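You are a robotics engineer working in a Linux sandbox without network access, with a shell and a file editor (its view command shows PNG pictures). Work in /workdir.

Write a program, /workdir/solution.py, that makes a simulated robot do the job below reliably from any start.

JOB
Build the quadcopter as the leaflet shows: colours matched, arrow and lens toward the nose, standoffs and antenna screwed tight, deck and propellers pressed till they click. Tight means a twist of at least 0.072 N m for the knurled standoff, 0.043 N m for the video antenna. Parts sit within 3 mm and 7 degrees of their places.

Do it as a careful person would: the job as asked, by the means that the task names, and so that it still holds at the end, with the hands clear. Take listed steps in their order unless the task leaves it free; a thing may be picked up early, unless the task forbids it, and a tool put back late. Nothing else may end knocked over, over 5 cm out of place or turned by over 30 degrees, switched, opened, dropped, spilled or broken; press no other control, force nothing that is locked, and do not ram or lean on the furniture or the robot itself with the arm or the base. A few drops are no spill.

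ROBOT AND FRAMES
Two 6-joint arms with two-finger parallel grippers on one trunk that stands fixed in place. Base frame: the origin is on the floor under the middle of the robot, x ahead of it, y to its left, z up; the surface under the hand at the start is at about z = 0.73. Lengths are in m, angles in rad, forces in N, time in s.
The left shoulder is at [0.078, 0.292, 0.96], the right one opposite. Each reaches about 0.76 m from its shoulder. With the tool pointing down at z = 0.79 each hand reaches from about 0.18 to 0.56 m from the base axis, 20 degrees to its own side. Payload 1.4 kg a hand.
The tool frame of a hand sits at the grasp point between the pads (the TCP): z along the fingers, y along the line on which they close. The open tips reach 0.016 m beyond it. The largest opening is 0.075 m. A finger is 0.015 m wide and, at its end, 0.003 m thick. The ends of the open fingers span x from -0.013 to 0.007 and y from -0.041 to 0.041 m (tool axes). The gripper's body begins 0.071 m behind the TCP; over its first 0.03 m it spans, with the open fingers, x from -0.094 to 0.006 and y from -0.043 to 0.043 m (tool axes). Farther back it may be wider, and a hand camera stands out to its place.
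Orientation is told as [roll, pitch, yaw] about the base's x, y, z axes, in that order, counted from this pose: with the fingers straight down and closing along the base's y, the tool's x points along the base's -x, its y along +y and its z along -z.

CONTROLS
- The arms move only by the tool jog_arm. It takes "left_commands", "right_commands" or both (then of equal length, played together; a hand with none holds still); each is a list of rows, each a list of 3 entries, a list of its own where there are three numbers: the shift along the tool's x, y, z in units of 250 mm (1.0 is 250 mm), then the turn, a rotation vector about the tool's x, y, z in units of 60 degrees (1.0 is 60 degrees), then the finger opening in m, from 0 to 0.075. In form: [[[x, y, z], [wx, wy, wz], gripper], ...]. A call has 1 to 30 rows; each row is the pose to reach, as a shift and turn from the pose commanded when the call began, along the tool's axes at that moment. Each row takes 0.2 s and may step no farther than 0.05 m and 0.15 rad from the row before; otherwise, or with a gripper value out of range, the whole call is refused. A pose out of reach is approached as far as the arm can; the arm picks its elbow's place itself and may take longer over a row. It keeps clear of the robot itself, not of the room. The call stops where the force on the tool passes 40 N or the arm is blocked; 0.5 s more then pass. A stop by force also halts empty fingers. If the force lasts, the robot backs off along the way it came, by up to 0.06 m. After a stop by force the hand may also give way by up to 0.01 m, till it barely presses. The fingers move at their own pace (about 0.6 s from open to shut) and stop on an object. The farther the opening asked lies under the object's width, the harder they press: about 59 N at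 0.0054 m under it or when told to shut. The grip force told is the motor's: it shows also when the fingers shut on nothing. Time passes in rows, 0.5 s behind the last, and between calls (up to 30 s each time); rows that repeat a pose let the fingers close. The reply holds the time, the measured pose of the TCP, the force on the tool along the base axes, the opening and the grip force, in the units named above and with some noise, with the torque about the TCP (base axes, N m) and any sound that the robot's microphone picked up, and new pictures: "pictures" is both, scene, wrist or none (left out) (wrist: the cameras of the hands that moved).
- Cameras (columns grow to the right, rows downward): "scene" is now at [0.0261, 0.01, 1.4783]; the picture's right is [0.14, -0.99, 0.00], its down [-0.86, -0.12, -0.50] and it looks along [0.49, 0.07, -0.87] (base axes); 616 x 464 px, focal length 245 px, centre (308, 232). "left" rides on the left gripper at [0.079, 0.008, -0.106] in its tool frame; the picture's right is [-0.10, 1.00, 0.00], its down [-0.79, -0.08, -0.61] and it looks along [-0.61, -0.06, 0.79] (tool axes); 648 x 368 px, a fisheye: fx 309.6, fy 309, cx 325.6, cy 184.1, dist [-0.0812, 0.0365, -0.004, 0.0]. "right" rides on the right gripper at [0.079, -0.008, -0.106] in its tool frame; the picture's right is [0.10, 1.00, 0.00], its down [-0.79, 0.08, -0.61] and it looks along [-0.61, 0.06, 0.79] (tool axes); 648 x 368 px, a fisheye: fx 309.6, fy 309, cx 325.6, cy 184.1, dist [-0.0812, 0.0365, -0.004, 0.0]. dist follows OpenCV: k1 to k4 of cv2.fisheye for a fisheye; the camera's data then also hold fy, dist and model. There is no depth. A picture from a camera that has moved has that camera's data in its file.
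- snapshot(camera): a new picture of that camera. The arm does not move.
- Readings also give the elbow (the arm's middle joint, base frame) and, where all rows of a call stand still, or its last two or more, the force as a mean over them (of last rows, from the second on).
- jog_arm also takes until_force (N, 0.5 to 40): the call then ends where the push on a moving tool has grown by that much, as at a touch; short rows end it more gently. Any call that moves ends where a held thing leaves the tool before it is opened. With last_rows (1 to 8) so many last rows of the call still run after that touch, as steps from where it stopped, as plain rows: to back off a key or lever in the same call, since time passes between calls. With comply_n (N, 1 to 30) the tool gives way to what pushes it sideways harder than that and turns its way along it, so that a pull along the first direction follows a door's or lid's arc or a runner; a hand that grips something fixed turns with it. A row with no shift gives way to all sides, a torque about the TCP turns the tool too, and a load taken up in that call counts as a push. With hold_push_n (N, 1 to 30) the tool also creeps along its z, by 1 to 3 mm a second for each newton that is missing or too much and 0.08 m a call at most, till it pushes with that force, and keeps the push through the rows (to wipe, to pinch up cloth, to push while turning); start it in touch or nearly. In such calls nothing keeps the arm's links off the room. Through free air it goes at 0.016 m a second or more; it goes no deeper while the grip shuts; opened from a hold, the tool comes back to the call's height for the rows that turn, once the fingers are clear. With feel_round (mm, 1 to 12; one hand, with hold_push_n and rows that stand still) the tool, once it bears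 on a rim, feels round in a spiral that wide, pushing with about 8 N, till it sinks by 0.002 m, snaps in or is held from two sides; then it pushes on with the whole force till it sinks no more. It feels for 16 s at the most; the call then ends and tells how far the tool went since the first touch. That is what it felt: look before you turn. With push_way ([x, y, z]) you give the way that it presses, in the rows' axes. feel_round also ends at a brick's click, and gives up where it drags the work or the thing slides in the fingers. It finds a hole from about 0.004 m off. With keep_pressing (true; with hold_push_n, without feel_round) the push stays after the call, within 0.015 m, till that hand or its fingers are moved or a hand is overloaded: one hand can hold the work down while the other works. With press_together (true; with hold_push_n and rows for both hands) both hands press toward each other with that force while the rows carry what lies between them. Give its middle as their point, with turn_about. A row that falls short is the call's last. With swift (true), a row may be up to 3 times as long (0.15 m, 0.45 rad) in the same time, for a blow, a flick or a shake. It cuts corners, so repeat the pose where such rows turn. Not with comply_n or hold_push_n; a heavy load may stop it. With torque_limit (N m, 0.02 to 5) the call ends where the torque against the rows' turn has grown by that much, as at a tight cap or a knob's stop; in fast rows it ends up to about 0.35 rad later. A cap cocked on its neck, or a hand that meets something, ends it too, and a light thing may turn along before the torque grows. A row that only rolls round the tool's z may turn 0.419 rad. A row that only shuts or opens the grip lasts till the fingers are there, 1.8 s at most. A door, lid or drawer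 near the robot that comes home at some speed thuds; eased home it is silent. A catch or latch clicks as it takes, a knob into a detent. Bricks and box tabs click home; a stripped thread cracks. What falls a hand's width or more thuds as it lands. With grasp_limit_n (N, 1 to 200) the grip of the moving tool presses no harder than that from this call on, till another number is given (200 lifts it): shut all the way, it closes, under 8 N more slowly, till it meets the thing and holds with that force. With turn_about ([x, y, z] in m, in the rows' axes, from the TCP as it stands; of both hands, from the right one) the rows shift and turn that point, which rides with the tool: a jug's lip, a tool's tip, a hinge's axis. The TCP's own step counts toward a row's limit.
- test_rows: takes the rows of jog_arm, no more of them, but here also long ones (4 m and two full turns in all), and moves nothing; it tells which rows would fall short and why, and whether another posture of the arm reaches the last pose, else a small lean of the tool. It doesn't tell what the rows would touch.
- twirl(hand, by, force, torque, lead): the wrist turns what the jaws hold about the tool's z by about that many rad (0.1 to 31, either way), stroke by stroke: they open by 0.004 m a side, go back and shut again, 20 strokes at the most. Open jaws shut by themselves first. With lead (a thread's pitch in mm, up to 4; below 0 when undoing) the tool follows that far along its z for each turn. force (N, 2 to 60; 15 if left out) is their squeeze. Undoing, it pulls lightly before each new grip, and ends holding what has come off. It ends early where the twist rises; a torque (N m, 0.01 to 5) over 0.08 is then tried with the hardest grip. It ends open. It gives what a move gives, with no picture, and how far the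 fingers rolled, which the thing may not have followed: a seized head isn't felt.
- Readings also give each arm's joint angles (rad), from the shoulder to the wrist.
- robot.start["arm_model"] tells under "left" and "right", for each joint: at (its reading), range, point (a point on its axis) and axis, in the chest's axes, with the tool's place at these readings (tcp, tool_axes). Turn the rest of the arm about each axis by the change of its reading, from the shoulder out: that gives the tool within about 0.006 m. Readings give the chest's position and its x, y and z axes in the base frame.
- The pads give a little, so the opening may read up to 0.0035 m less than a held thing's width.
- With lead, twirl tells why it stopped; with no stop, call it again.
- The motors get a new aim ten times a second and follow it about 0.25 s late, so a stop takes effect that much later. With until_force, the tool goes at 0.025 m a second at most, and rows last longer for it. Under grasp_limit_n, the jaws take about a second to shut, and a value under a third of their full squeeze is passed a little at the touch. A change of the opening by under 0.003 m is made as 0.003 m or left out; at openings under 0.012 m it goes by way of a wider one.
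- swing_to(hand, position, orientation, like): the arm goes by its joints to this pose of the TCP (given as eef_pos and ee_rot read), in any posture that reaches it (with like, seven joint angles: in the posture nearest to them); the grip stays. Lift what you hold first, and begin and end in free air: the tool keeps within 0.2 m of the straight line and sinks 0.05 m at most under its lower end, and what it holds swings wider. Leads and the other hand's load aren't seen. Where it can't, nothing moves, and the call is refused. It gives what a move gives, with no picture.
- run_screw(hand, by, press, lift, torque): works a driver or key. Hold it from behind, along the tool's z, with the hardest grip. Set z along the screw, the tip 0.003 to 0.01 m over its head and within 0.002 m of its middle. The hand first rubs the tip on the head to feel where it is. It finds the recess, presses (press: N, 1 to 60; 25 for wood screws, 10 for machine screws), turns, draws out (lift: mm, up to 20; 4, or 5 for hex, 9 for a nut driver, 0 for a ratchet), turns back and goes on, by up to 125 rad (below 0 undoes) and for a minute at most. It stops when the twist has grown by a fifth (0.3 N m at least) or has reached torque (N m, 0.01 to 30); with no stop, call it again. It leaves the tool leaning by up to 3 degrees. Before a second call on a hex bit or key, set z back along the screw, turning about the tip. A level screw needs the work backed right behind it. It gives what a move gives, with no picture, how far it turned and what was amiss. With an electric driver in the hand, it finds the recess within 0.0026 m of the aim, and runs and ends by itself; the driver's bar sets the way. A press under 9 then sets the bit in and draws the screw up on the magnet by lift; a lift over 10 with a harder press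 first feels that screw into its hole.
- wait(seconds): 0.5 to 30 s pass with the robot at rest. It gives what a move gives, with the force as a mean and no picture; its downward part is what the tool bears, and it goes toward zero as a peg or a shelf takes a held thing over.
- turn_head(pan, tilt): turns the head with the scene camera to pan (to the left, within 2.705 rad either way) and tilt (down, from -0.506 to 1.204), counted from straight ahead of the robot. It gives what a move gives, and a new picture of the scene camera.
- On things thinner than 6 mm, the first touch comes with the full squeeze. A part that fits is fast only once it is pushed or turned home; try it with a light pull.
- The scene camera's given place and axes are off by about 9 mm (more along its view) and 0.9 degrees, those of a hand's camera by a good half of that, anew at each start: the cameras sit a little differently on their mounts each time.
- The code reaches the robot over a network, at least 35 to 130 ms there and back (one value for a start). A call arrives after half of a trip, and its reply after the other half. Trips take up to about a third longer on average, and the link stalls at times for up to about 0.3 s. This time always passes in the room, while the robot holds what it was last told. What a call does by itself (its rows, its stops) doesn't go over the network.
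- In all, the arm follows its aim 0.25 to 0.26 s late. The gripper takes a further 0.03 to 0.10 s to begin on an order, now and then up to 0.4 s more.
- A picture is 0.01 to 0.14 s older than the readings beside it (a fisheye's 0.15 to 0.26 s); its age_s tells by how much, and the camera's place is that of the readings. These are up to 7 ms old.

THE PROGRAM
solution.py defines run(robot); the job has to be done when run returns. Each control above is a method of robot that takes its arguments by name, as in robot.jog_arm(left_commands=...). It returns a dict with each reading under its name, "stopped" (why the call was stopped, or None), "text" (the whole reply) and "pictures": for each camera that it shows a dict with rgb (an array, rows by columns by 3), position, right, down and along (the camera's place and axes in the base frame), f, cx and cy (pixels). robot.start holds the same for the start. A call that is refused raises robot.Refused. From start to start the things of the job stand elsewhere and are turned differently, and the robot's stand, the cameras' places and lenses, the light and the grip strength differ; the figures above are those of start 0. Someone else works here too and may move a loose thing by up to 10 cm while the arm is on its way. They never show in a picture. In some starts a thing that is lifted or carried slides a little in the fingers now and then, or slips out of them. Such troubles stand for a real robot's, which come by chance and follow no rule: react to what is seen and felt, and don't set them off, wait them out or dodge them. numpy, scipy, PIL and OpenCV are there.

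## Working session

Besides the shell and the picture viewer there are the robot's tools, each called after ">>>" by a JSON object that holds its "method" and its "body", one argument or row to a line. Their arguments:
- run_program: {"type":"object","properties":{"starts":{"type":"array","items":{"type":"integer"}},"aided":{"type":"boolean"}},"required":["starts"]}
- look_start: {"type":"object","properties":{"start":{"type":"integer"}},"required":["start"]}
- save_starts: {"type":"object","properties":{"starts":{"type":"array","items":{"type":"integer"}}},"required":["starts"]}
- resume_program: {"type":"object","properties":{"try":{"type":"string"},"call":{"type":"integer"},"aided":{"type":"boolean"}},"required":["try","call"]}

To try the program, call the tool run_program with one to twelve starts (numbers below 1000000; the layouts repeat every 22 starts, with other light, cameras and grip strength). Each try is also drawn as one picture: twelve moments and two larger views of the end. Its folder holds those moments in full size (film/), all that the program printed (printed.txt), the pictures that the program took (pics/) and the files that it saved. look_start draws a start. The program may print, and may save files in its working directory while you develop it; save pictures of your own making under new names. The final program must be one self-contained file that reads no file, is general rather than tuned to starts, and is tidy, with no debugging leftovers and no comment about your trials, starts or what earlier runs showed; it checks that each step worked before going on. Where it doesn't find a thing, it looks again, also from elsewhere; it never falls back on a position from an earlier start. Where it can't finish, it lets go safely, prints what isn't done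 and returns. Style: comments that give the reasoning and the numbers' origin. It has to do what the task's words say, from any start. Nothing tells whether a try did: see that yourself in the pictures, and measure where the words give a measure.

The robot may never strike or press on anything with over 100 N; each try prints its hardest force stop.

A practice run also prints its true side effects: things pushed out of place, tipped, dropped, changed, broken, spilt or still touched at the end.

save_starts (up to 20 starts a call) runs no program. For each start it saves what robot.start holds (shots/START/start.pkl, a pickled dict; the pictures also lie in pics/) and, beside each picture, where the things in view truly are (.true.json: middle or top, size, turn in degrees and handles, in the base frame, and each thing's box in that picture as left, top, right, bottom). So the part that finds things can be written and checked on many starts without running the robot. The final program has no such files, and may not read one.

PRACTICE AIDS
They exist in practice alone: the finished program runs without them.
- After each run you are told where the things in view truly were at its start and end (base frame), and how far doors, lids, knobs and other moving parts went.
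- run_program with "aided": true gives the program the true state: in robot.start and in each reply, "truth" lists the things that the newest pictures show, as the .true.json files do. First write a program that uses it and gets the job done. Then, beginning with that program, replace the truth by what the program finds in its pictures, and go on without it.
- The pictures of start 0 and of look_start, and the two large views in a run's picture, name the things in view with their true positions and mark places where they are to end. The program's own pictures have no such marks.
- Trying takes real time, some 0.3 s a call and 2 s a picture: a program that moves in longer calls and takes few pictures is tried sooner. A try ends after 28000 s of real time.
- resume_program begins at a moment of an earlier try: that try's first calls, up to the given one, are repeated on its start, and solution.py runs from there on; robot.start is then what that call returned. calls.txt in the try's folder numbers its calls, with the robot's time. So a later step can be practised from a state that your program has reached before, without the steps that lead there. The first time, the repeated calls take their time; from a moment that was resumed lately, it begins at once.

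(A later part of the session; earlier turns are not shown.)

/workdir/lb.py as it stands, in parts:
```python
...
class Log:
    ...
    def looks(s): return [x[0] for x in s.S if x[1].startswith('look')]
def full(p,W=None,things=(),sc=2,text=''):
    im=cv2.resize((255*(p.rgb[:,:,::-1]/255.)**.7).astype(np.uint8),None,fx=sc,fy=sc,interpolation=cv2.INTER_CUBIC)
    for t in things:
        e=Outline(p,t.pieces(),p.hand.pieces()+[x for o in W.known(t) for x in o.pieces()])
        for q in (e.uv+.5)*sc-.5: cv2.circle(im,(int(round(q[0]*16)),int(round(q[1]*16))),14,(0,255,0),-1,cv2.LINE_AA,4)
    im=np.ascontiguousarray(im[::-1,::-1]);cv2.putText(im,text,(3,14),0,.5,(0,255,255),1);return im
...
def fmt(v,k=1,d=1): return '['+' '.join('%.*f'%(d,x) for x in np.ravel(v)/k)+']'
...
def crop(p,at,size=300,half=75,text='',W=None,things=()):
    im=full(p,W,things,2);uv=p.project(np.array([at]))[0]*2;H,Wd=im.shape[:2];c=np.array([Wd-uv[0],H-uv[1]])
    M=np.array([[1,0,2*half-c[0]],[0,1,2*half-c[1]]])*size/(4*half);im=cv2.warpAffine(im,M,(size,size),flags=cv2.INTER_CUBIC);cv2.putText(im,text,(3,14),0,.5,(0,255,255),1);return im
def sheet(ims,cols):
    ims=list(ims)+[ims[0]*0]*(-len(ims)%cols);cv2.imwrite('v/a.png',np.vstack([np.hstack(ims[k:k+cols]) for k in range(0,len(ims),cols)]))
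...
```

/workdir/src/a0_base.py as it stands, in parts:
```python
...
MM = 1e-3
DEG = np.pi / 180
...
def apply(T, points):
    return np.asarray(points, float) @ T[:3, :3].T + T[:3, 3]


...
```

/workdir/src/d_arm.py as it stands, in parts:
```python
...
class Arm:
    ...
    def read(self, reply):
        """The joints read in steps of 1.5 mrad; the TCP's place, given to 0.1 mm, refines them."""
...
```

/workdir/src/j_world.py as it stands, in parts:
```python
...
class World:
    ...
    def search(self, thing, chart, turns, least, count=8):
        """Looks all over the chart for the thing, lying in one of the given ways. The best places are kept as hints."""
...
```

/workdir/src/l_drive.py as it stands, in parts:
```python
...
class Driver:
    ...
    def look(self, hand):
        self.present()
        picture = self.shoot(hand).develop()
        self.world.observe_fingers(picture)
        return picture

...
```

View /workdir/runs/019_start85/film.png

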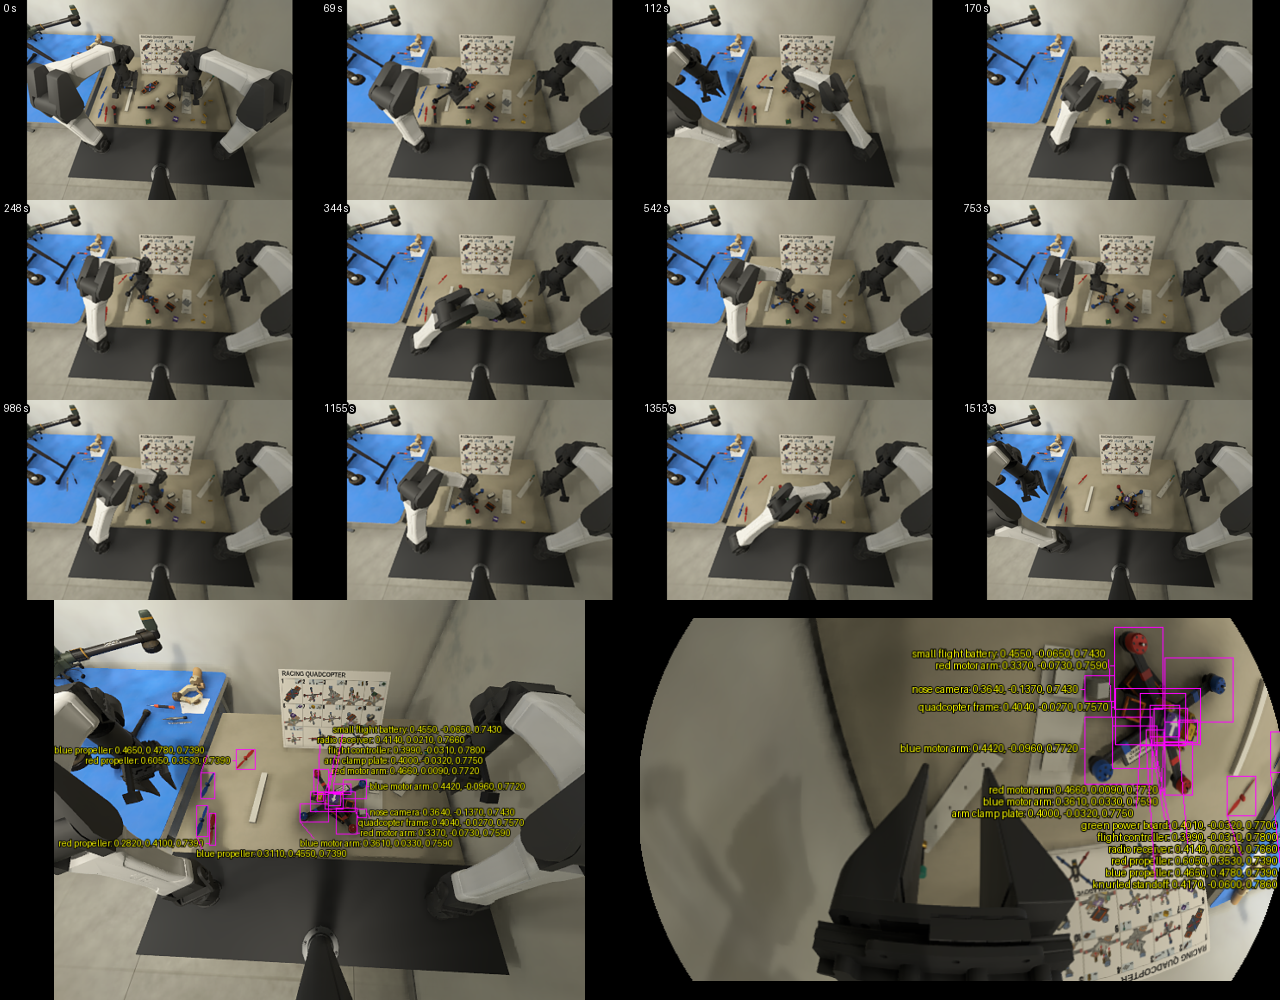

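```bash
cd /workdir; cat > e2.py <<'EOF'
exec(open('lb.py').read())
L=Log('019_85');ims=[]
for n in range(717,727):
    c=L.C[n];r=c[2]
    print(n,c[0],{k:(v if not k.endswith('commands') else (len(v),v[-1][2])) for k,v in c[1].items()},fmt(r['right_eef_pos'],MM),fmt(r['right_ee_rot'],DEG),'gap %.1f'%(r['right_finger_gap']/MM),r['right_finger_force'],r['right_ft_force'],r['right_wrist_torque'],r.get('heard'))
for n in (716,723):
    W,h,p=L.look(n);ims.append(full(p,W,[],2)[200:736,300:1000])
sheet(ims,2)
EOF
./py e2.py; cat src/l_drive.py
```

```text
717 jog_arm {'right_commands': (2, 0.0)} [400.5 63.9 791.6] [-4.5 -18.3 85.0] gap 20.8 52.9 [-2.0, -1.6, 0.3] [-0.02, 0.04, 0.02] None
718 jog_arm {'right_commands': (4, 0.0)} [401.6 65.0 786.0] [-5.0 -18.8 85.1] gap 20.8 52.9 [-1.1, 0.7, 0.9] [-0.01, 0.01, 0.02] None
719 jog_arm {'right_commands': (4, 0.0)} [402.1 64.7 780.5] [-4.9 -18.6 85.0] gap 20.8 53.3 [-0.8, -0.7, 3.3] [-0.04, 0.09, -0.02] None
720 jog_arm {'right_commands': (1, 0.027200000000000002)} [402.2 64.1 775.6] [-4.9 -18.3 84.9] gap 28.7 9.5 [-0.7, -0.6, 2.1] [0.0, -0.04, 0.0] None
721 jog_arm {'right_commands': (4, 0.027200000000000002)} [399.3 61.5 809.8] [-4.2 -17.5 84.9] gap 28.7 9.1 [0.5, 0.2, -4.2] [0.0, -0.02, 0.01] None
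722 wait {'seconds': 0.5} [399.3 61.5 809.8] [-4.2 -17.5 84.9] gap 28.7 8.7 [0.8, 0.7, -3.2] [0.01, -0.03, -0.01] None


# ---------------------------------------------------------------------------
# Moving and looking.
# ---------------------------------------------------------------------------

# The survey's views for either hand: the camera's x and its y to the hand's own side (m), the hand's
# turn to that side and its lean forward (degrees). They keep the hands within 0.39 m of the middle,
# as a wall may stand at the table's edge.
SURVEY = [(0.28, 0.14, 0, 3), (0.15, 0.14, 0, 0), (0.15, 0.32, 0, 0), (0.28, 0.32, 0, 3), (0.44, 0.33, -80, 0),
          (0.38, 0.24, 0, 12), (0.44, 0.17, 80, 0), (0.29, 0.18, 70, 0)]
SURVEY_HEIGHT = 1.06


def straight(A, B, pace):
    """Poses from just after A to B."""
    step = step_between(A, B)
    n = int(max(norm(step[:3]) / pace, norm(step[3:]) / (4 * pace))) + 1
    return np.array([moved(A, step * (k + 1) / n) for k in range(n)])


class Trouble(Exception):
    """A step didn't go as planned; the caller looks again and tries anew."""


class Driver:
    def __init__(self, robot):
        self.robot = robot
        self.world = World([Arm(name, robot.start) for name in ("left", "right")])
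        self.hands = self.world.hands
        self.restless = False

    def note(self, reply):
        for hand in self.hands:
            hand.arm.read(reply)
        self.present()
        return reply

    def present(self):
        """Sets the belief's hands where they are now, after work on older pictures."""
        for hand in self.hands:
            hand.stand(hand.arm.q, hand.arm.gap)

    def play(self, aims, hold=0, **options):
        """Sends each hand through its aims. The reply tells whether that was cut short."""
        aims = {hand.arm: hand.arm.fill(some) for hand, some in aims.items()}
        n = max(map(len, aims.values())) + hold
        for k in range(0, n, 30):
            part = {arm: (rows + rows[-1:] * n)[k:min(k + 30, n)] for arm, rows in aims.items()}
            commands = {arm.name + "_commands": arm.rows(rows, arm.opening) for arm, rows in part.items()}
            reply = self.note(self.robot.jog_arm(**commands, **options))
            refused = "out of reach" in reply["text"] or "robot's body" in (reply["stopped"] or "")
            reply["short"] = bool(reply["stopped"]) or refused
            for arm, rows in part.items():
                arm.doubt = LOST if reply["short"] else arm.doubt + DRIFT * min(0.05 + norm(rows[-1] - arm.aim), 1.5)
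                arm.aim, arm.step = arm.q.copy() if reply["short"] else rows[-1], np.zeros(6)
                arm.wary += 0.003 * refused
            if reply["short"]:
                break
        return reply

    def move(self, paths, hold=1, free=True, **options):
        """Takes each hand along its path of joint angles; free: through free air."""
        trails = {hand: np.array([hand.arm.q, *path]) for hand, path in paths.items()}
        reply = self.play({hand: hand.arm.aims_along(path) for hand, path in paths.items()}, hold, **options)
        if reply["short"] and free:
            raise Trouble(reply["stopped"] or "a pose was out of reach")
        self.restless = max(norm(trail[-1] - trail[-5:][0]) for trail in trails.values()) > 0.15
        for hand, trail in trails.items():
            hand.arm.step = (trail[-1] - trail[-3:][0]) * free
        if free and (not self.restless or any(hand.arm.doubt is LOST for hand in paths)):
            self.settle()
        return reply

    def settle(self):
        """The arms creep on for up to a second after a long move."""
        for _ in range(4):
            if self.restless:
                before = [hand.arm.q for hand in self.hands]
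                self.note(self.robot.wait(seconds=0.5))
                self.restless = max(np.abs(hand.arm.q - q).max() for hand, q in zip(self.hands, before)) > 0.003
        for hand in self.hands:
            if hand.arm.step.any():
                hand.arm.learn()

    def glide(self, hand, T, pace=0.015, **options):
        """Straight to T, at so many metres a row."""
        path = hand.joints_for(straight(hand.pose, T, pace))
        if np.isinf(strain(hand, path[-1:], hand.gap, -0.1)[0]):
            raise Trouble("a pose is out of reach")
        return self.move({hand: path}, **options)

    def close_in(self, hand, T):
        """Straight to T through free air. Where the arm ends well off to a side, it goes on once more."""
        self.glide(hand, T)
        if norm((hand.pose - T)[:3, 3] * (1, 1, 0.5)) > 0.0022:
            self.glide(hand, T, 0.004)

    def descend(self, hand, T, within=0.0015):
        """The last few mm down to T, where something may be in the way. Friction may hold the arm short of it; it is then
        aimed lower by as much, which is about 0.6 N for each mm. More than 8 mm isn't friction. Tells how far above T it ends."""
        lower = 0.0
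        for _ in range(3):
            self.glide(hand, raised(T, -lower), 0.004, free=False)
            short = hand.pose[2, 3] - T[2, 3]
            lower += min(short, 0.004)
            if not within < short < 0.008:
                break
        return short

    def bend(self, hand, q, force):
        """How far past its place each joint is aimed for a push straight down: by its share of the push over its
        stiffness. So the soft wrist doesn't tip the thing or push it sideways."""
        point = PAD_MIDDLE if hand.held is None else apply(hand.held.local, hand.held.shape.middle)
        return hand.arm.jacobian(q, apply(hand.pose_at(q), point))[:3].T @ (-force * UP) / STIFFNESS

    def lean_on(self, hand, force, q=None):
        """Pushes straight down where the joints read q, or where they are."""
        q = hand.q if q is None else q
        bend = self.bend(hand, q, force)
        return self.play({hand: np.linspace(hand.arm.aim, q + bend + hand.arm.trail(q) * np.tanh(bend / 0.01), 5)[1:]}, 1)

    def push_along(self, hand, poses, force, **options):
        """Through the poses, pushing straight down all the way."""
        path = hand.joints_for(poses)
        return self.play({hand: [aim + self.bend(hand, q, force) for aim, q in zip(hand.arm.aims_along(path), path)]}, **options)

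    def ease(self, hand):
        """Takes the push off, so that the hand stays where it is when the fingers open."""
        self.play({hand: np.linspace(hand.arm.aim, hand.q, 3)[1:]})

    def rise(self, hand, by):
        """Straight up as far as the joints allow. A stop on the way, as when a finger brushes past, doesn't end it;
        the hand then also moves away from the robot's body."""
        goal = raised(hand.pose, by)
        for _ in range(3):
            path = hand.joints_for(straight(hand.pose, goal, 0.012))
            low, high = joint_bounds(path)
            if not self.move({hand: np.clip(path, low - 0.06, high + 0.06)}, 0, False)["short"]:
                return
            goal = shifted(goal, (0.01 * (hand.arm.clearance(hand.q, hand.gap) < 0.01), 0, 0))

    def route(self, hand, goal):
        """Joint angles up, across and down to the goal: as low and direct as the things in the way allow."""
        held, other = hand.held, self.world.other(hand)
        ground, others = self.world.ground(held), other.arm.balls(other.q)
        gap = max(hand.gap, hand.arm.opening)
        points = SKIN[:, :3] + np.outer(SKIN[:, 3], (0, gap / 2, 0))
        if held:
            points = np.vstack([points, apply(held.local, held.shape.points[held.shape.rank < 200 / len(held.shape.rank)])])
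        haven, low, routes = hand.arm.base + (0.31, 0.1 * hand.arm.side, 0), min(hand.pose[2, 3], goal[2, 3]), []
        for rise in (0, 0.03, 0.06, 0.1, 0.15):
            for pull in (0, 0.07, 0.18):
                legs = []
                for T in (hand.pose, goal):
                    up = raised(T, max(low + rise - T[2, 3], 0))
                    inward = (haven - up[:3, 3]) * (1, 1, 0)
                    pulled = shifted(up, unit(inward) * min(pull, norm(inward)))
                    legs.append(hand.joints_for(np.concatenate([T[None], straight(T, up, 0.03), straight(up, pulled, 0.04)])))
                a, b = legs[0][-1], legs[1][-1]
                across = hand.pose_at(np.linspace(a, b, int(max(np.abs(b - a).max() / 0.13, norm(b[:3] - a[:3]) / 0.11)) + 2))
                across = hand.joints_for(raised(across, np.maximum(low + rise - across[:, 2, 3], 0)))
                path = np.vstack([legs[0][1:], across, legs[1][::-1]])
                poses, balls = hand.pose_at(path), hand.arm.balls(path)
                skin = points @ poses[:, :3, :3].transpose(0, 2, 1) + poses[:, None, :3, 3] - 0.012 * UP
                trouble = (np.minimum(CRAMPED[ground.passes(skin, np.ones(len(points)))], 30) + 30 * ground.bars(balls)
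                           + np.minimum(strain(hand, path, gap, -0.02) / 2, 60) + 60 * (between_arms(balls, others) < 0))
                routes.append((trouble.sum() + 0.1 * len(path) + 10 * rise, path))
        return min(routes, key=lambda route: route[0])[1]

    def travel(self, hand, goal):
        self.move({hand: self.route(hand, goal)})

    def park(self, hand):
        if norm(hand.q - hand.arm.parked) > 0.1:
            self.travel(hand, hand.pose_at(hand.arm.parked))

    def set_fingers(self, hand, opening, squeeze=FULL):
        hand.arm.opening = min(opening, WIDEST)
        options = {} if squeeze == hand.arm.limit else {"grasp_limit_n": squeeze}
        hand.arm.limit = squeeze
        return self.play({hand: [hand.arm.aim]}, **options)

    def shoot(self, hand):
        self.settle()
        picture = Picture(hand, self.robot.snapshot(camera=hand.name)["pictures"][hand.name])
        picture.beside = self.world.other(hand).pieces()
        return picture

    def look(self, hand):
        self.present()
        picture = self.shoot(hand).develop()
        self.world.observe_fingers(picture)
        return picture

    def survey(self, shift=0.0):
        """Pictures of the whole table from both hands; shift: so much farther ahead and lower than usual."""
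        pictures = []
        for x, y, turn, lean in SURVEY:
            paths = {}
            for hand in self.hands:
                side = -hand.arm.side
                R = rot_z(side * turn * DEG) @ rot_y(-lean * DEG) @ DOWN
                paths[hand] = [hand.arm.inverse(pose(R, (x + shift, side * y, SURVEY_HEIGHT - abs(shift)) - R @ hand.camera.local[:3, 3]))]
            self.move(paths)
            pictures += [self.shoot(hand) for hand in self.hands]
        return picturesTraceback (most recent call last):
  File "/workdir/e2.py", line 5, in <module>
    print(n,c[0],{k:(v if not k.endswith('commands') else (len(v),v[-1][2])) for k,v in c[1].items()},fmt(r['right_eef_pos'],MM),fmt(r['right_ee_rot'],DEG),'gap %.1f'%(r['right_finger_gap']/MM),r['right_finger_force'],r['right_ft_force'],r['right_wrist_torque'],r.get('heard'))
                                                                                                          ~^^^^^^^^^^^^^^^^^
KeyError: 'right_eef_pos'
```

View /workdir/v/a.png

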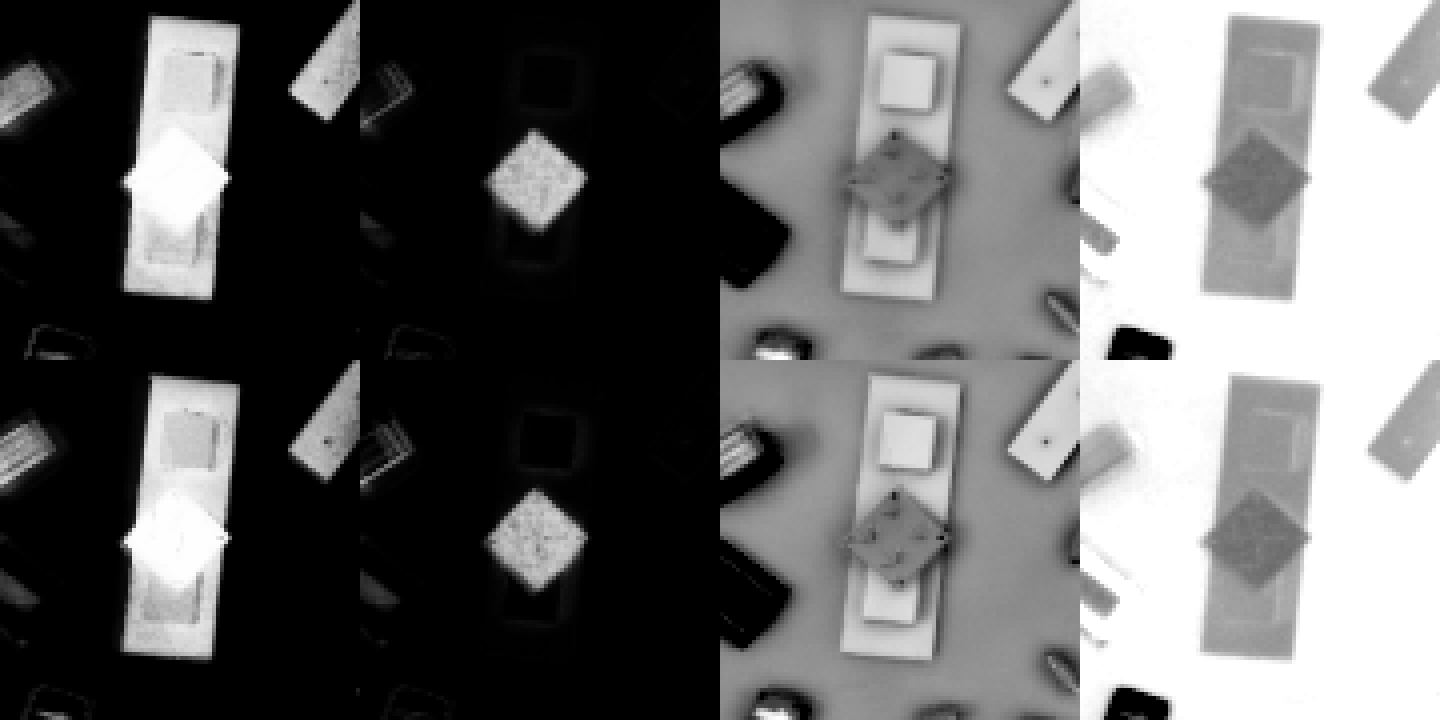

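```bash
cd /workdir; ./lq 019_66 955 1007 170 | grep -v "^1006 \(plan\|TROUBLE\|STEP\)"; cat > e2.py <<'EOF'
exec(open('lb.py').read())
L=Log('019_66');ims=[]
ls=[n for n in L.looks() if 960<n<1000];print(ls)
for n in ls[:9]:
    W,h,p=L.look(n);ims.append(crop(p,apply(h.pose,(0,0,.02)),440,120,str(n),W,[h.held] if h.held else []))
sheet(ims,3)
EOF
./py e2.py
```

```text
957 at [-0.5 -0.1 2.6] F [0.3 0.0 2.4]
958 at [-0.2 -1.3 2.0] F [0.3 0.0 4.3]
958 lowered True
959 leant 11 F [-0.3 1.2 12.2] moved [0.7 -0.0 -1.7]
960 SOUND snap
960 leant 19 F [-1.2 1.3 19.1] moved [0.6 0.2 -1.1]
963 STEP blue propeller cpu 178
963 plan blue propeller [649 468 739] left lean 38 cost 6.9 to 1 [528 82 770] pad [0.0 0.0 15.3] w 13
966 fit blue propeller q0.75 n207 [1.0 -1.5 0.0][0.0 -0.1 -0.1]
968 descended 1 [-2.1 -0.7 -3.5] F [-2.9 -0.3 1.2]
969 gripped, gap 12.5 of 13.1
973 fit blue propeller q0.17 n208 [0.0 0.0 0.0][0.0 0.0 0.0]
973 fit blue propeller q0.17 n203 [0.0 0.0 0.0][0.0 0.0 0.0]
973 fit blue propeller q0.29 n200 [0.0 0.0 0.0][0.0 0.0 0.0]
973 fit blue propeller q0.13 n205 [0.0 0.0 0.0][0.0 0.0 0.0]
973 fit blue propeller q0.31 n192 [0.0 0.0 0.0][0.0 0.0 0.0]
973 fit blue propeller q0.11 n236 [0.0 0.0 0.0][0.0 0.0 0.0]
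973 fit blue propeller q0.29 n190 [0.0 0.0 0.0][0.0 0.0 0.0]
973 fit blue propeller q0.17 n235 [0.0 0.0 0.0][0.0 0.0 0.0]
973 TROUBLE the blue propeller isn't in the fingers as it was
973 STEP blue propeller cpu 180
975 descended 1 [-1.1 -0.0 0.8] F [1.2 -0.1 2.3]
978 look_at [526 77 787]
985 sits False [-0.3 -52.8 -39.8][0.1 0.1 -6.9]
985 missing []
985 plan blue propeller [527 29 738] left lean 22 cost 4.9 to 1 [528 82 770] pad [-0.0 0.0 12.3] w 13
987 fit blue propeller q0.81 n208 [0.3 0.2 0.1][0.0 0.0 -0.2]
989 descended 1 [-1.5 -0.0 -2.7] F [1.1 -1.5 0.1]
990 gripped, gap 12.9 of 13.1
993 fit blue propeller q0.19 n225 [0.0 0.0 0.0][0.0 0.0 0.0]
993 fit blue propeller q0.17 n217 [0.0 0.0 0.0][0.0 0.0 0.0]
993 fit blue propeller q0.20 n218 [0.0 0.0 0.0][0.0 0.0 0.0]
993 fit blue propeller q0.18 n232 [0.0 0.0 0.0][0.0 0.0 0.0]
993 fit blue propeller q0.51 n218 [0.7 -0.8 9.6][-3.3 3.6 1.9]
993 fit blue propeller q0.20 n234 [0.0 0.0 0.0][0.0 0.0 0.0]
993 fit blue propeller q0.49 n200 [0.0 0.0 0.0][0.0 0.0 0.0]
993 fit blue propeller q0.19 n229 [0.0 0.0 0.0][0.0 0.0 0.0]
993 TROUBLE the blue propeller isn't in the fingers as it was
993 STEP blue propeller cpu 185
995 descended 1 [-0.8 -0.3 1.1] F [-0.5 0.7 0.9]
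998 look_at [527 80 784]
1006 sits False [20.5 3.2 -15.9][1.0 -4.1 -23.5]
1006 missing []
[964, 971, 979, 981, 984, 986, 992, 999]
```

View /workdir/v/a.png

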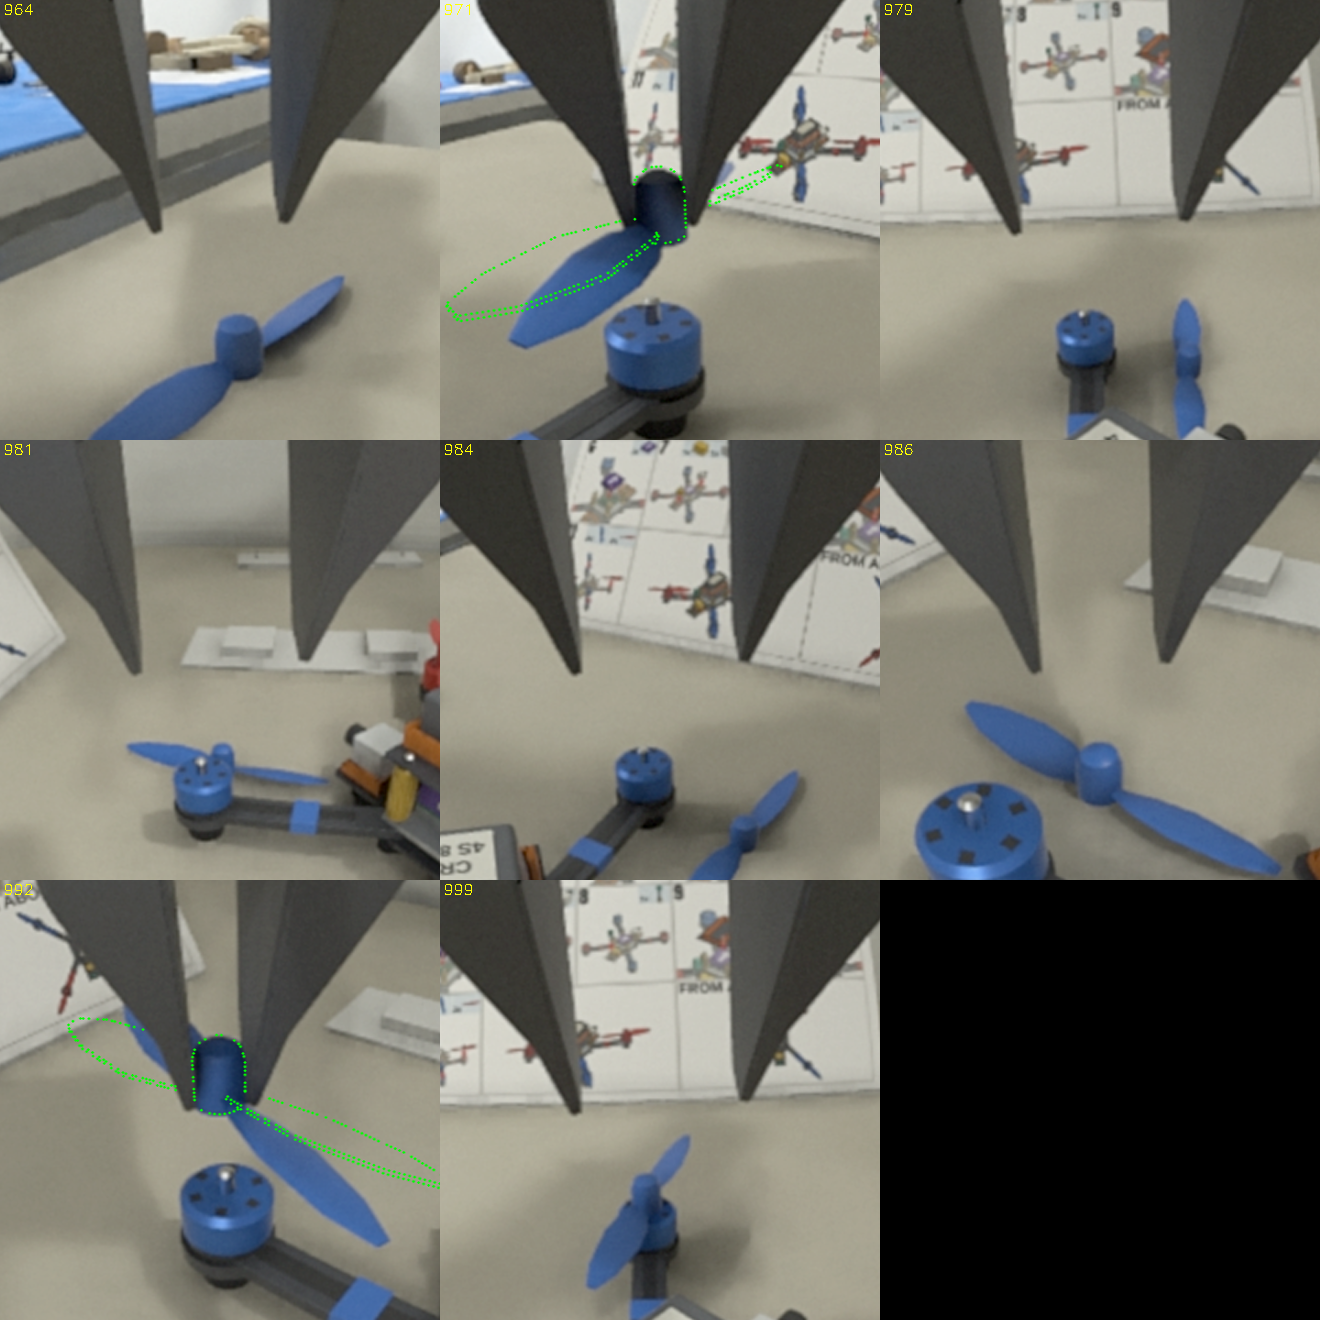

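```bash
cd /workdir; cat > e2.py <<'EOF'
import re,glob,numpy as np,sys
run=sys.argv[1]
rows=[];hops={}
for f in sorted(glob.glob(f'runs/{run}_start*/log.txt')):
    kind=None;h=0
    for l in open(f):
        m=re.search(r' plan (.*?) \[(.*?)\] (left|right) lean (\d+)',l)
        if m: kind=m[1];hand=m[3];lean=int(m[4]);xy=[float(x) for x in m[2].split()];phase='grasp'
        if 'gripped' in l: phase='set'
        m=re.search(r'descended (\d+) \[(.*?)\] F \[(.*?)\]',l)
        if m: rows.append((f[14:16],kind,phase,lean,np.hypot(xy[0]-78,xy[1]-(292 if hand=='left' else -292)),int(m[1]),*map(float,m[2].split()),float(m[3].split()[2])))
        if 'off seat' in l and h==0: h=1
        if ' at [' in l and 'lead' in l: pass
for ph in('grasp','set'):
  for k in sorted({r[1] for r in rows}):
    a=np.array([r[3:] for r in rows if r[1]==k and r[2]==ph],float)
    if len(a): print(ph,k,len(a),'z mean %.1f sd %.1f min %.1f max %.1f'%(a[:,5].mean(),a[:,5].std(),a[:,5].min(),a[:,5].max()),'xy rms %.1f max %.1f'%(np.sqrt((a[:,3:5]**2).sum(1).mean()),np.hypot(a[:,3],a[:,4]).max()),'F %.1f'%a[:,6].mean(),'calls %.1f'%a[:,2].mean())
a=np.array([r[3:] for r in rows if r[2]=='grasp' and r[1].split()[-1] in('propeller','camera','receiver','battery','antenna')],float)
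for r in a[np.argsort(a[:,1])]: print('%.0f:%.1f'%(r[1],r[5]),end=' ')
EOF
./py e2.py 019; cat src/d_arm.py
```

```text
grasp antenna 7 z mean -0.2 sd 0.9 min -1.5 max 1.4 xy rms 1.1 max 1.5 F 0.3 calls 1.1
grasp battery 4 z mean -1.0 sd 1.6 min -2.6 max 0.7 xy rms 1.1 max 1.4 F 0.4 calls 1.2
grasp blue arm 12 z mean -0.6 sd 2.2 min -7.4 max 1.2 xy rms 1.5 max 3.2 F 0.6 calls 1.0
grasp blue propeller 10 z mean -1.1 sd 1.2 min -3.5 max 0.4 xy rms 1.6 max 2.3 F 0.7 calls 1.0
grasp clamp plate 8 z mean 0.1 sd 0.3 min -0.2 max 0.7 xy rms 1.2 max 2.1 F 1.4 calls 1.0
grasp deck 5 z mean -0.9 sd 1.0 min -2.5 max 0.4 xy rms 1.4 max 2.0 F 1.1 calls 1.0
grasp flight controller 7 z mean -1.1 sd 1.5 min -3.9 max 0.3 xy rms 1.9 max 3.4 F 0.8 calls 1.0
grasp frame 5 z mean 0.1 sd 0.7 min -0.6 max 1.0 xy rms 1.4 max 1.7 F 0.9 calls 1.0
grasp nose camera 8 z mean -1.3 sd 2.2 min -6.3 max 1.2 xy rms 1.4 max 2.3 F 0.8 calls 1.1
grasp power board 8 z mean 0.0 sd 0.9 min -2.2 max 1.1 xy rms 2.4 max 4.1 F 1.3 calls 1.1
grasp receiver 6 z mean -0.9 sd 1.1 min -2.5 max 1.0 xy rms 1.7 max 3.0 F 0.5 calls 1.0
grasp red arm 13 z mean -0.5 sd 1.1 min -2.6 max 1.0 xy rms 1.6 max 2.9 F 0.8 calls 1.0
grasp red propeller 10 z mean -0.1 sd 1.3 min -2.6 max 1.6 xy rms 8.2 max 24.3 F 1.5 calls 1.3
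grasp standoff 63 z mean -0.6 sd 1.2 min -4.1 max 1.9 xy rms 1.6 max 3.9 F 0.8 calls 1.0
set antenna 3 z mean 2.0 sd 0.5 min 1.4 max 2.6 xy rms 1.7 max 2.7 F 2.8 calls 1.7
set blue arm 1 z mean 1.5 sd 0.0 min 1.5 max 1.5 xy rms 1.5 max 1.5 F 3.7 calls 1.0
set blue propeller 3 z mean 1.4 sd 0.6 min 0.8 max 2.3 xy rms 2.1 max 3.3 F 2.7 calls 1.0
set clamp plate 3 z mean 2.6 sd 0.4 min 2.0 max 2.9 xy rms 2.4 max 3.0 F 3.9 calls 1.0
set deck 1 z mean 2.1 sd 0.0 min 2.1 max 2.1 xy rms 2.3 max 2.3 F 2.7 calls 1.0
set flight controller 3 z mean 2.3 sd 0.2 min 2.1 max 2.6 xy rms 4.1 max 6.1 F 3.9 calls 1.7
set frame 5 z mean 2.3 sd 0.3 min 1.9 max 2.6 xy rms 1.2 max 1.6 F 2.9 calls 1.0
set nose camera 3 z mean 1.2 sd 0.6 min 0.4 max 1.8 xy rms 1.7 max 2.6 F 2.0 calls 1.0
set power board 3 z mean 0.7 sd 0.9 min -0.3 max 1.8 xy rms 1.7 max 2.0 F 1.6 calls 1.0
set red arm 3 z mean 2.4 sd 0.3 min 2.0 max 2.6 xy rms 1.0 max 1.5 F 3.0 calls 1.3
set standoff 42 z mean 2.7 sd 4.4 min -0.2 max 29.9 xy rms 2.1 max 5.2 F 4.3 calls 1.4
120:0.5 151:0.1 228:0.4 241:0.4 255:1.6 256:-2.0 306:-0.1 314:-0.4 322:0.1 337:-0.9 341:1.0 342:-0.4 343:0.9 348:-0.3 358:-0.8 372:-0.8 378:-2.2 394:-2.5 402:-1.1 412:1.1 414:0.1 428:-1.6 429:-0.9 432:0.6 445:-0.4 447:-1.7 463:1.2 472:-1.0 478:1.4 497:0.7 507:-0.8 516:-2.6 520:-2.7 521:0.8 528:-1.1 549:-2.6 550:-1.0 553:-1.5 569:0.4 589:-1.0 597:-6.3 598:-3.5 599:-2.3 604:-2.5 615:-0.3 

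# ---------------------------------------------------------------------------
# The arms. Links and joint ranges are those of robot.start["arm_model"].
# ---------------------------------------------------------------------------

JOINT_LOW = np.array([-2.583, -1.536, 0.035, -1.536, 0.035, -2.059])
JOINT_HIGH = np.array([3.019, 2.059, 3.054, 1.536, 3.107, 2.059])
LINKS = np.array([(0.02, 0, 0), (0, 0, 0.264), (-0.06, 0, 0.245), (0, 0, 0.074), (0.044, 0, 0.1663)])
# The weights (N) that each joint bears: of the elbow, the two parts of the wrist, and the hand.
WEIGHTS = np.triu(np.ones((6, 4)), -1)[[0, 1, 2, 3, 4, 4]] * (12.3, 4.9, 3.9, 6.9)
# How far a joint trails its aim while it moves (rad): its friction over its stiffness (N m/rad). The shoulder's
# friction grows with its load (rad for each N m). A joint sticks and slips, so a step finer than FINEST does more harm than good.
TRAIL = np.array([0.0028, 0.0056, 0.006, 0.0044, 0.0055, 0.005])
TRAIL_BY_LOAD = np.array([0, 0.0009, 0, 0, 0, 0])
STIFFNESS = np.array([80, 80, 80, 10, 10, 10])
FINEST = np.array([0.0012, 0.0008, 0.001, 0.0015, 0.0025, 0.003])
# The robot doesn't tell its aim. That drifts a little with each move, and after a stop it is only roughly known.
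DRIFT, LOST = spread(0.3, 0.3, 0.03, 0.03), spread(4, 4, 0.5, 0.5)
WIDEST = 0.075
FULL = 200  # as a limit to the grip's force, this lifts it
DOWN = np.diag([-1.0, 1.0, -1.0])  # the tool's axes with the fingers straight down
BALLS = np.r_[np.full(12, 0.042), 0.072, 0.042, 0.042]  # radii
# The robot refuses poses at which it would meet itself. By test_rows, it takes its open hand as these balls (place in
# the tool's axes, and radius), and its trunk ends in a shelf with this front, underside and top. That is true to 4 mm.
HAND_BALLS = np.array([(83, 0, -127, 25), (-45, 0, -115, 53)] + [
    (x, side * y, z, r) for side in (1, -1) for x, y, z, r in ((-86, 55, -62, 19), (-2, 38, 0, 20), (-2, 52, -56, 22), (-36, 28, -59, 46))]) * MM
SHELF = (0.156, 0.796, 0.857)


class Arm:
    """The kinematics of one arm, its readings, and what it was last told."""

    def __init__(self, name, reply):
        self.name = name
        self.side = 1 if name == "right" else -1
        self.base = np.array([0.06, -0.3 * self.side, 0.96])
        self.parked = np.array([-0.1 if name == "right" else -0.5, 0.1, 1.7, 1.25, np.pi / 2, 0])
        self.read(reply)
        self.aim, self.opening, self.limit = self.q.copy(), min(self.gap, WIDEST), FULL
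        self.doubt, self.step = LOST, np.zeros(6)  # the aim's covariance, and the joints' last step if it was a free one
        self.wary = 0.0  # more room to keep from the robot's own body, after it has refused a pose

    def chain(self, q):
        """Points on the six joint axes, the axes, and the tool's pose."""
        A = rot_z(self.side * q[..., 0])
        p = self.base + A @ LINKS[0]
        points, axes = [self.base + 0 * p], [self.side * A[..., 2]]
        for k in (1, 2, 3):
            points.append(p)
            axes.append(A[..., 1])
            A = A @ rot_y(q[..., k])
            p = p + A @ LINKS[k]
        B = A @ rot_x(self.side * (q[..., 4] - np.pi / 2)) @ rot_z(self.side * q[..., 5])
        axes += [self.side * A[..., 0], self.side * B[..., 2]]
        return np.stack(points + [p, p], axis=-2), np.stack(axes, axis=-2), pose(B, p + B @ LINKS[4])

    def forward(self, q):
        return self.chain(q)[2]

    def jacobian(self, q, point):
        points, axes, _ = self.chain(q)
        return np.vstack([np.cross(axes, point - points).T, axes.T])

    def loads(self, q):
        """Roughly, the torques of the arm's weight, taken to sit at the elbow, the wrist and the hand."""
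        points, axes, T = self.chain(q)
        masses = np.concatenate([points[..., 2:5, :], (T @ (-0.03, 0, -0.1, 1))[..., None, :3]], axis=-2)
        moments = WEIGHTS @ masses - WEIGHTS.sum(axis=1)[:, None] * points
        return moments[..., 0] * axes[..., 1] - moments[..., 1] * axes[..., 0]

    def balls(self, q):
        """The middles of balls that cover the arm from the shoulder to the wrist, then the palm, the camera and the fingers."""
        points, axes, T = self.chain(q)
        shoulder, elbow, fourth, wrist = (points[..., k, :] for k in (1, 2, 3, 4))
        links = [a + (b - a) * k / 4 for a, b in ((shoulder, elbow), (elbow, fourth)) for k in range(4)]
        hand = [(T @ (x, 0, z, 1))[..., :3] for x, z in ((-0.044, -0.085), (0.07, -0.113), (-0.01, -0.02))]
        return np.stack([shoulder - 0.06 * UP] + links + [fourth, wrist, wrist - 0.063 * self.side * axes[..., 4, :]] + hand, axis=-2)

    def clearance(self, q, gap):
        """The room between the hand and the robot's own upper arm and trunk."""
        T, links = self.forward(q), self.balls(q)
        at = HAND_BALLS[:, :3] @ T[..., :3, :3].swapaxes(-1, -2) + T[..., None, :3, 3]
        at += np.sign(HAND_BALLS[:, 1:2]) * (T[..., :3, 1] * (np.maximum(np.asarray(gap)[..., None], 0.04) - WIDEST) / 2)[..., None, :]
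        x, _, z = np.moveaxis(np.concatenate([at, links[..., 9:12, :]], axis=-2), -1, 0)
        shelf = np.hypot(np.maximum(x - SHELF[0], 0), z - np.clip(z, *SHELF[1:]))
        own = distances(links[..., :8, :], at).min(axis=-2) - BALLS[0] - HAND_BALLS[:, 3]
        return np.minimum(own.min(axis=-1), (shelf - np.r_[HAND_BALLS[:, 3], BALLS[9:12]]).min(axis=-1))

    def trail(self, q):
        return TRAIL + TRAIL_BY_LOAD * np.abs(self.loads(q))

    def inverse(self, T):
        """The elbow-up joint angles for a tool pose; out of reach, the elbow is straight."""
        wrist = T[..., :3, 3] - T[..., :3, :3] @ LINKS[4] - self.base
        heading = np.arctan2(wrist[..., 1], wrist[..., 0])
        M = rot_z(-heading) @ T[..., :3, :3]
        pitch = np.arctan2(M[..., 0, 2], M[..., 2, 2]) % (2 * np.pi)
        out = np.hypot(wrist[..., 0], wrist[..., 1]) - LINKS[0, 0] - LINKS[3, 2] * np.sin(pitch)
        up = wrist[..., 2] - LINKS[3, 2] * np.cos(pitch)
        a, b = LINKS[1, 2], np.hypot(LINKS[2, 0], LINKS[2, 2])
        bend = np.arccos(np.clip((out * out + up * up - a * a - b * b) / (2 * a * b), -1, 1))
        shoulder = np.arctan2(out, up) - np.arctan2(b * np.sin(bend), a + b * np.cos(bend))
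        elbow = bend + np.arctan2(-LINKS[2, 0], LINKS[2, 2])
        return np.stack([self.side * heading, shoulder, elbow, pitch - shoulder - elbow,
                         np.pi / 2 - self.side * np.arcsin(np.clip(M[..., 1, 2], -1, 1)),
                         self.side * np.arctan2(M[..., 1, 0], M[..., 1, 1])], axis=-1)

    def read(self, reply):
        """The joints read in steps of 1.5 mrad; the TCP's place, given to 0.1 mm, refines them."""
        q = np.delete(reply[self.name + "_joint angles"], 2)
        p = self.forward(q)[:3, 3]
        J = self.jacobian(q, p)[:3]
        miss = np.array(reply[self.name + "_eef_pos"]) - p
        self.q = q + J.T @ np.linalg.solve(J @ J.T + np.eye(3) * 0.1 ** 2, miss)
        self.gap = reply[self.name + "_finger_gap"]
        self.squeeze = reply[self.name + "_finger_force"]
        self.force = np.array(reply.get(self.name + "_mean force") or reply[self.name + "_ft_force"])
        self.torque = np.array(reply[self.name + "_wrist_torque"])

    def aims_along(self, path):
        """Aims that draw each joint along the path against its friction; one that is there is left alone."""
        aims, aim, at = [], self.q, self.q
        for q, trail in zip(path, self.trail(np.array(path))):
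            moves = np.abs(q - at) > FINEST
            aim = np.where(moves, q + np.sign(q - at) * trail, aim)
            at = np.where(moves, q, at)
            aims.append(aim)
        return aims

    def learn(self):
        """In free air the aim lies just ahead of each joint's last step, give or take 2.5 mrad and 0.6 mm."""
        trail, moved_on = self.trail(self.q), np.abs(self.step) > 0.003
        miss = np.where(moved_on, self.q + np.sign(self.step) * trail, np.clip(self.aim, self.q - 1.5 * trail, self.q + 1.5 * trail)) - self.aim
        G = np.linalg.inv(self.jacobian(self.q, self.forward(self.q)[:3, 3]))
        H = G * (miss != 0)[:, None]
        gain = self.doubt @ H.T @ np.linalg.inv(H @ (self.doubt + spread(0.6, 0.6, 0, 0)) @ H.T + np.eye(6) * 0.0025 ** 2)
        self.aim, self.doubt, self.step = self.aim + G @ gain @ miss, self.doubt - gain @ H @ self.doubt, np.zeros(6)

    def fill(self, aims):
        """The aims with more between them, so that no row passes 0.05 m or 0.15 rad."""
        rows, last = [], self.aim
        for aim in np.clip(aims, JOINT_LOW + 0.01, JOINT_HIGH - 0.01):
            for n in range(1, 200):
                between = np.linspace(last, aim, n + 1)
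                poses = self.forward(between)
                steps = np.array([step_between(A, B) for A, B in zip(poses, poses[1:])]).reshape(-1, 2, 3)
                if (np.linalg.norm(steps, axis=2) < (0.048, 0.144)).all():
                    break
            rows += list(between[1:])
            last = aim
        return rows

    def rows(self, aims, opening):
        poses = inv(self.forward(self.aim)) @ self.forward(np.array(aims))
        return [[(T[:3, 3] / 0.25).tolist(), (vector_of(T[:3, :3]) / (60 * DEG)).tolist(), float(opening)]
                for T in poses]
```

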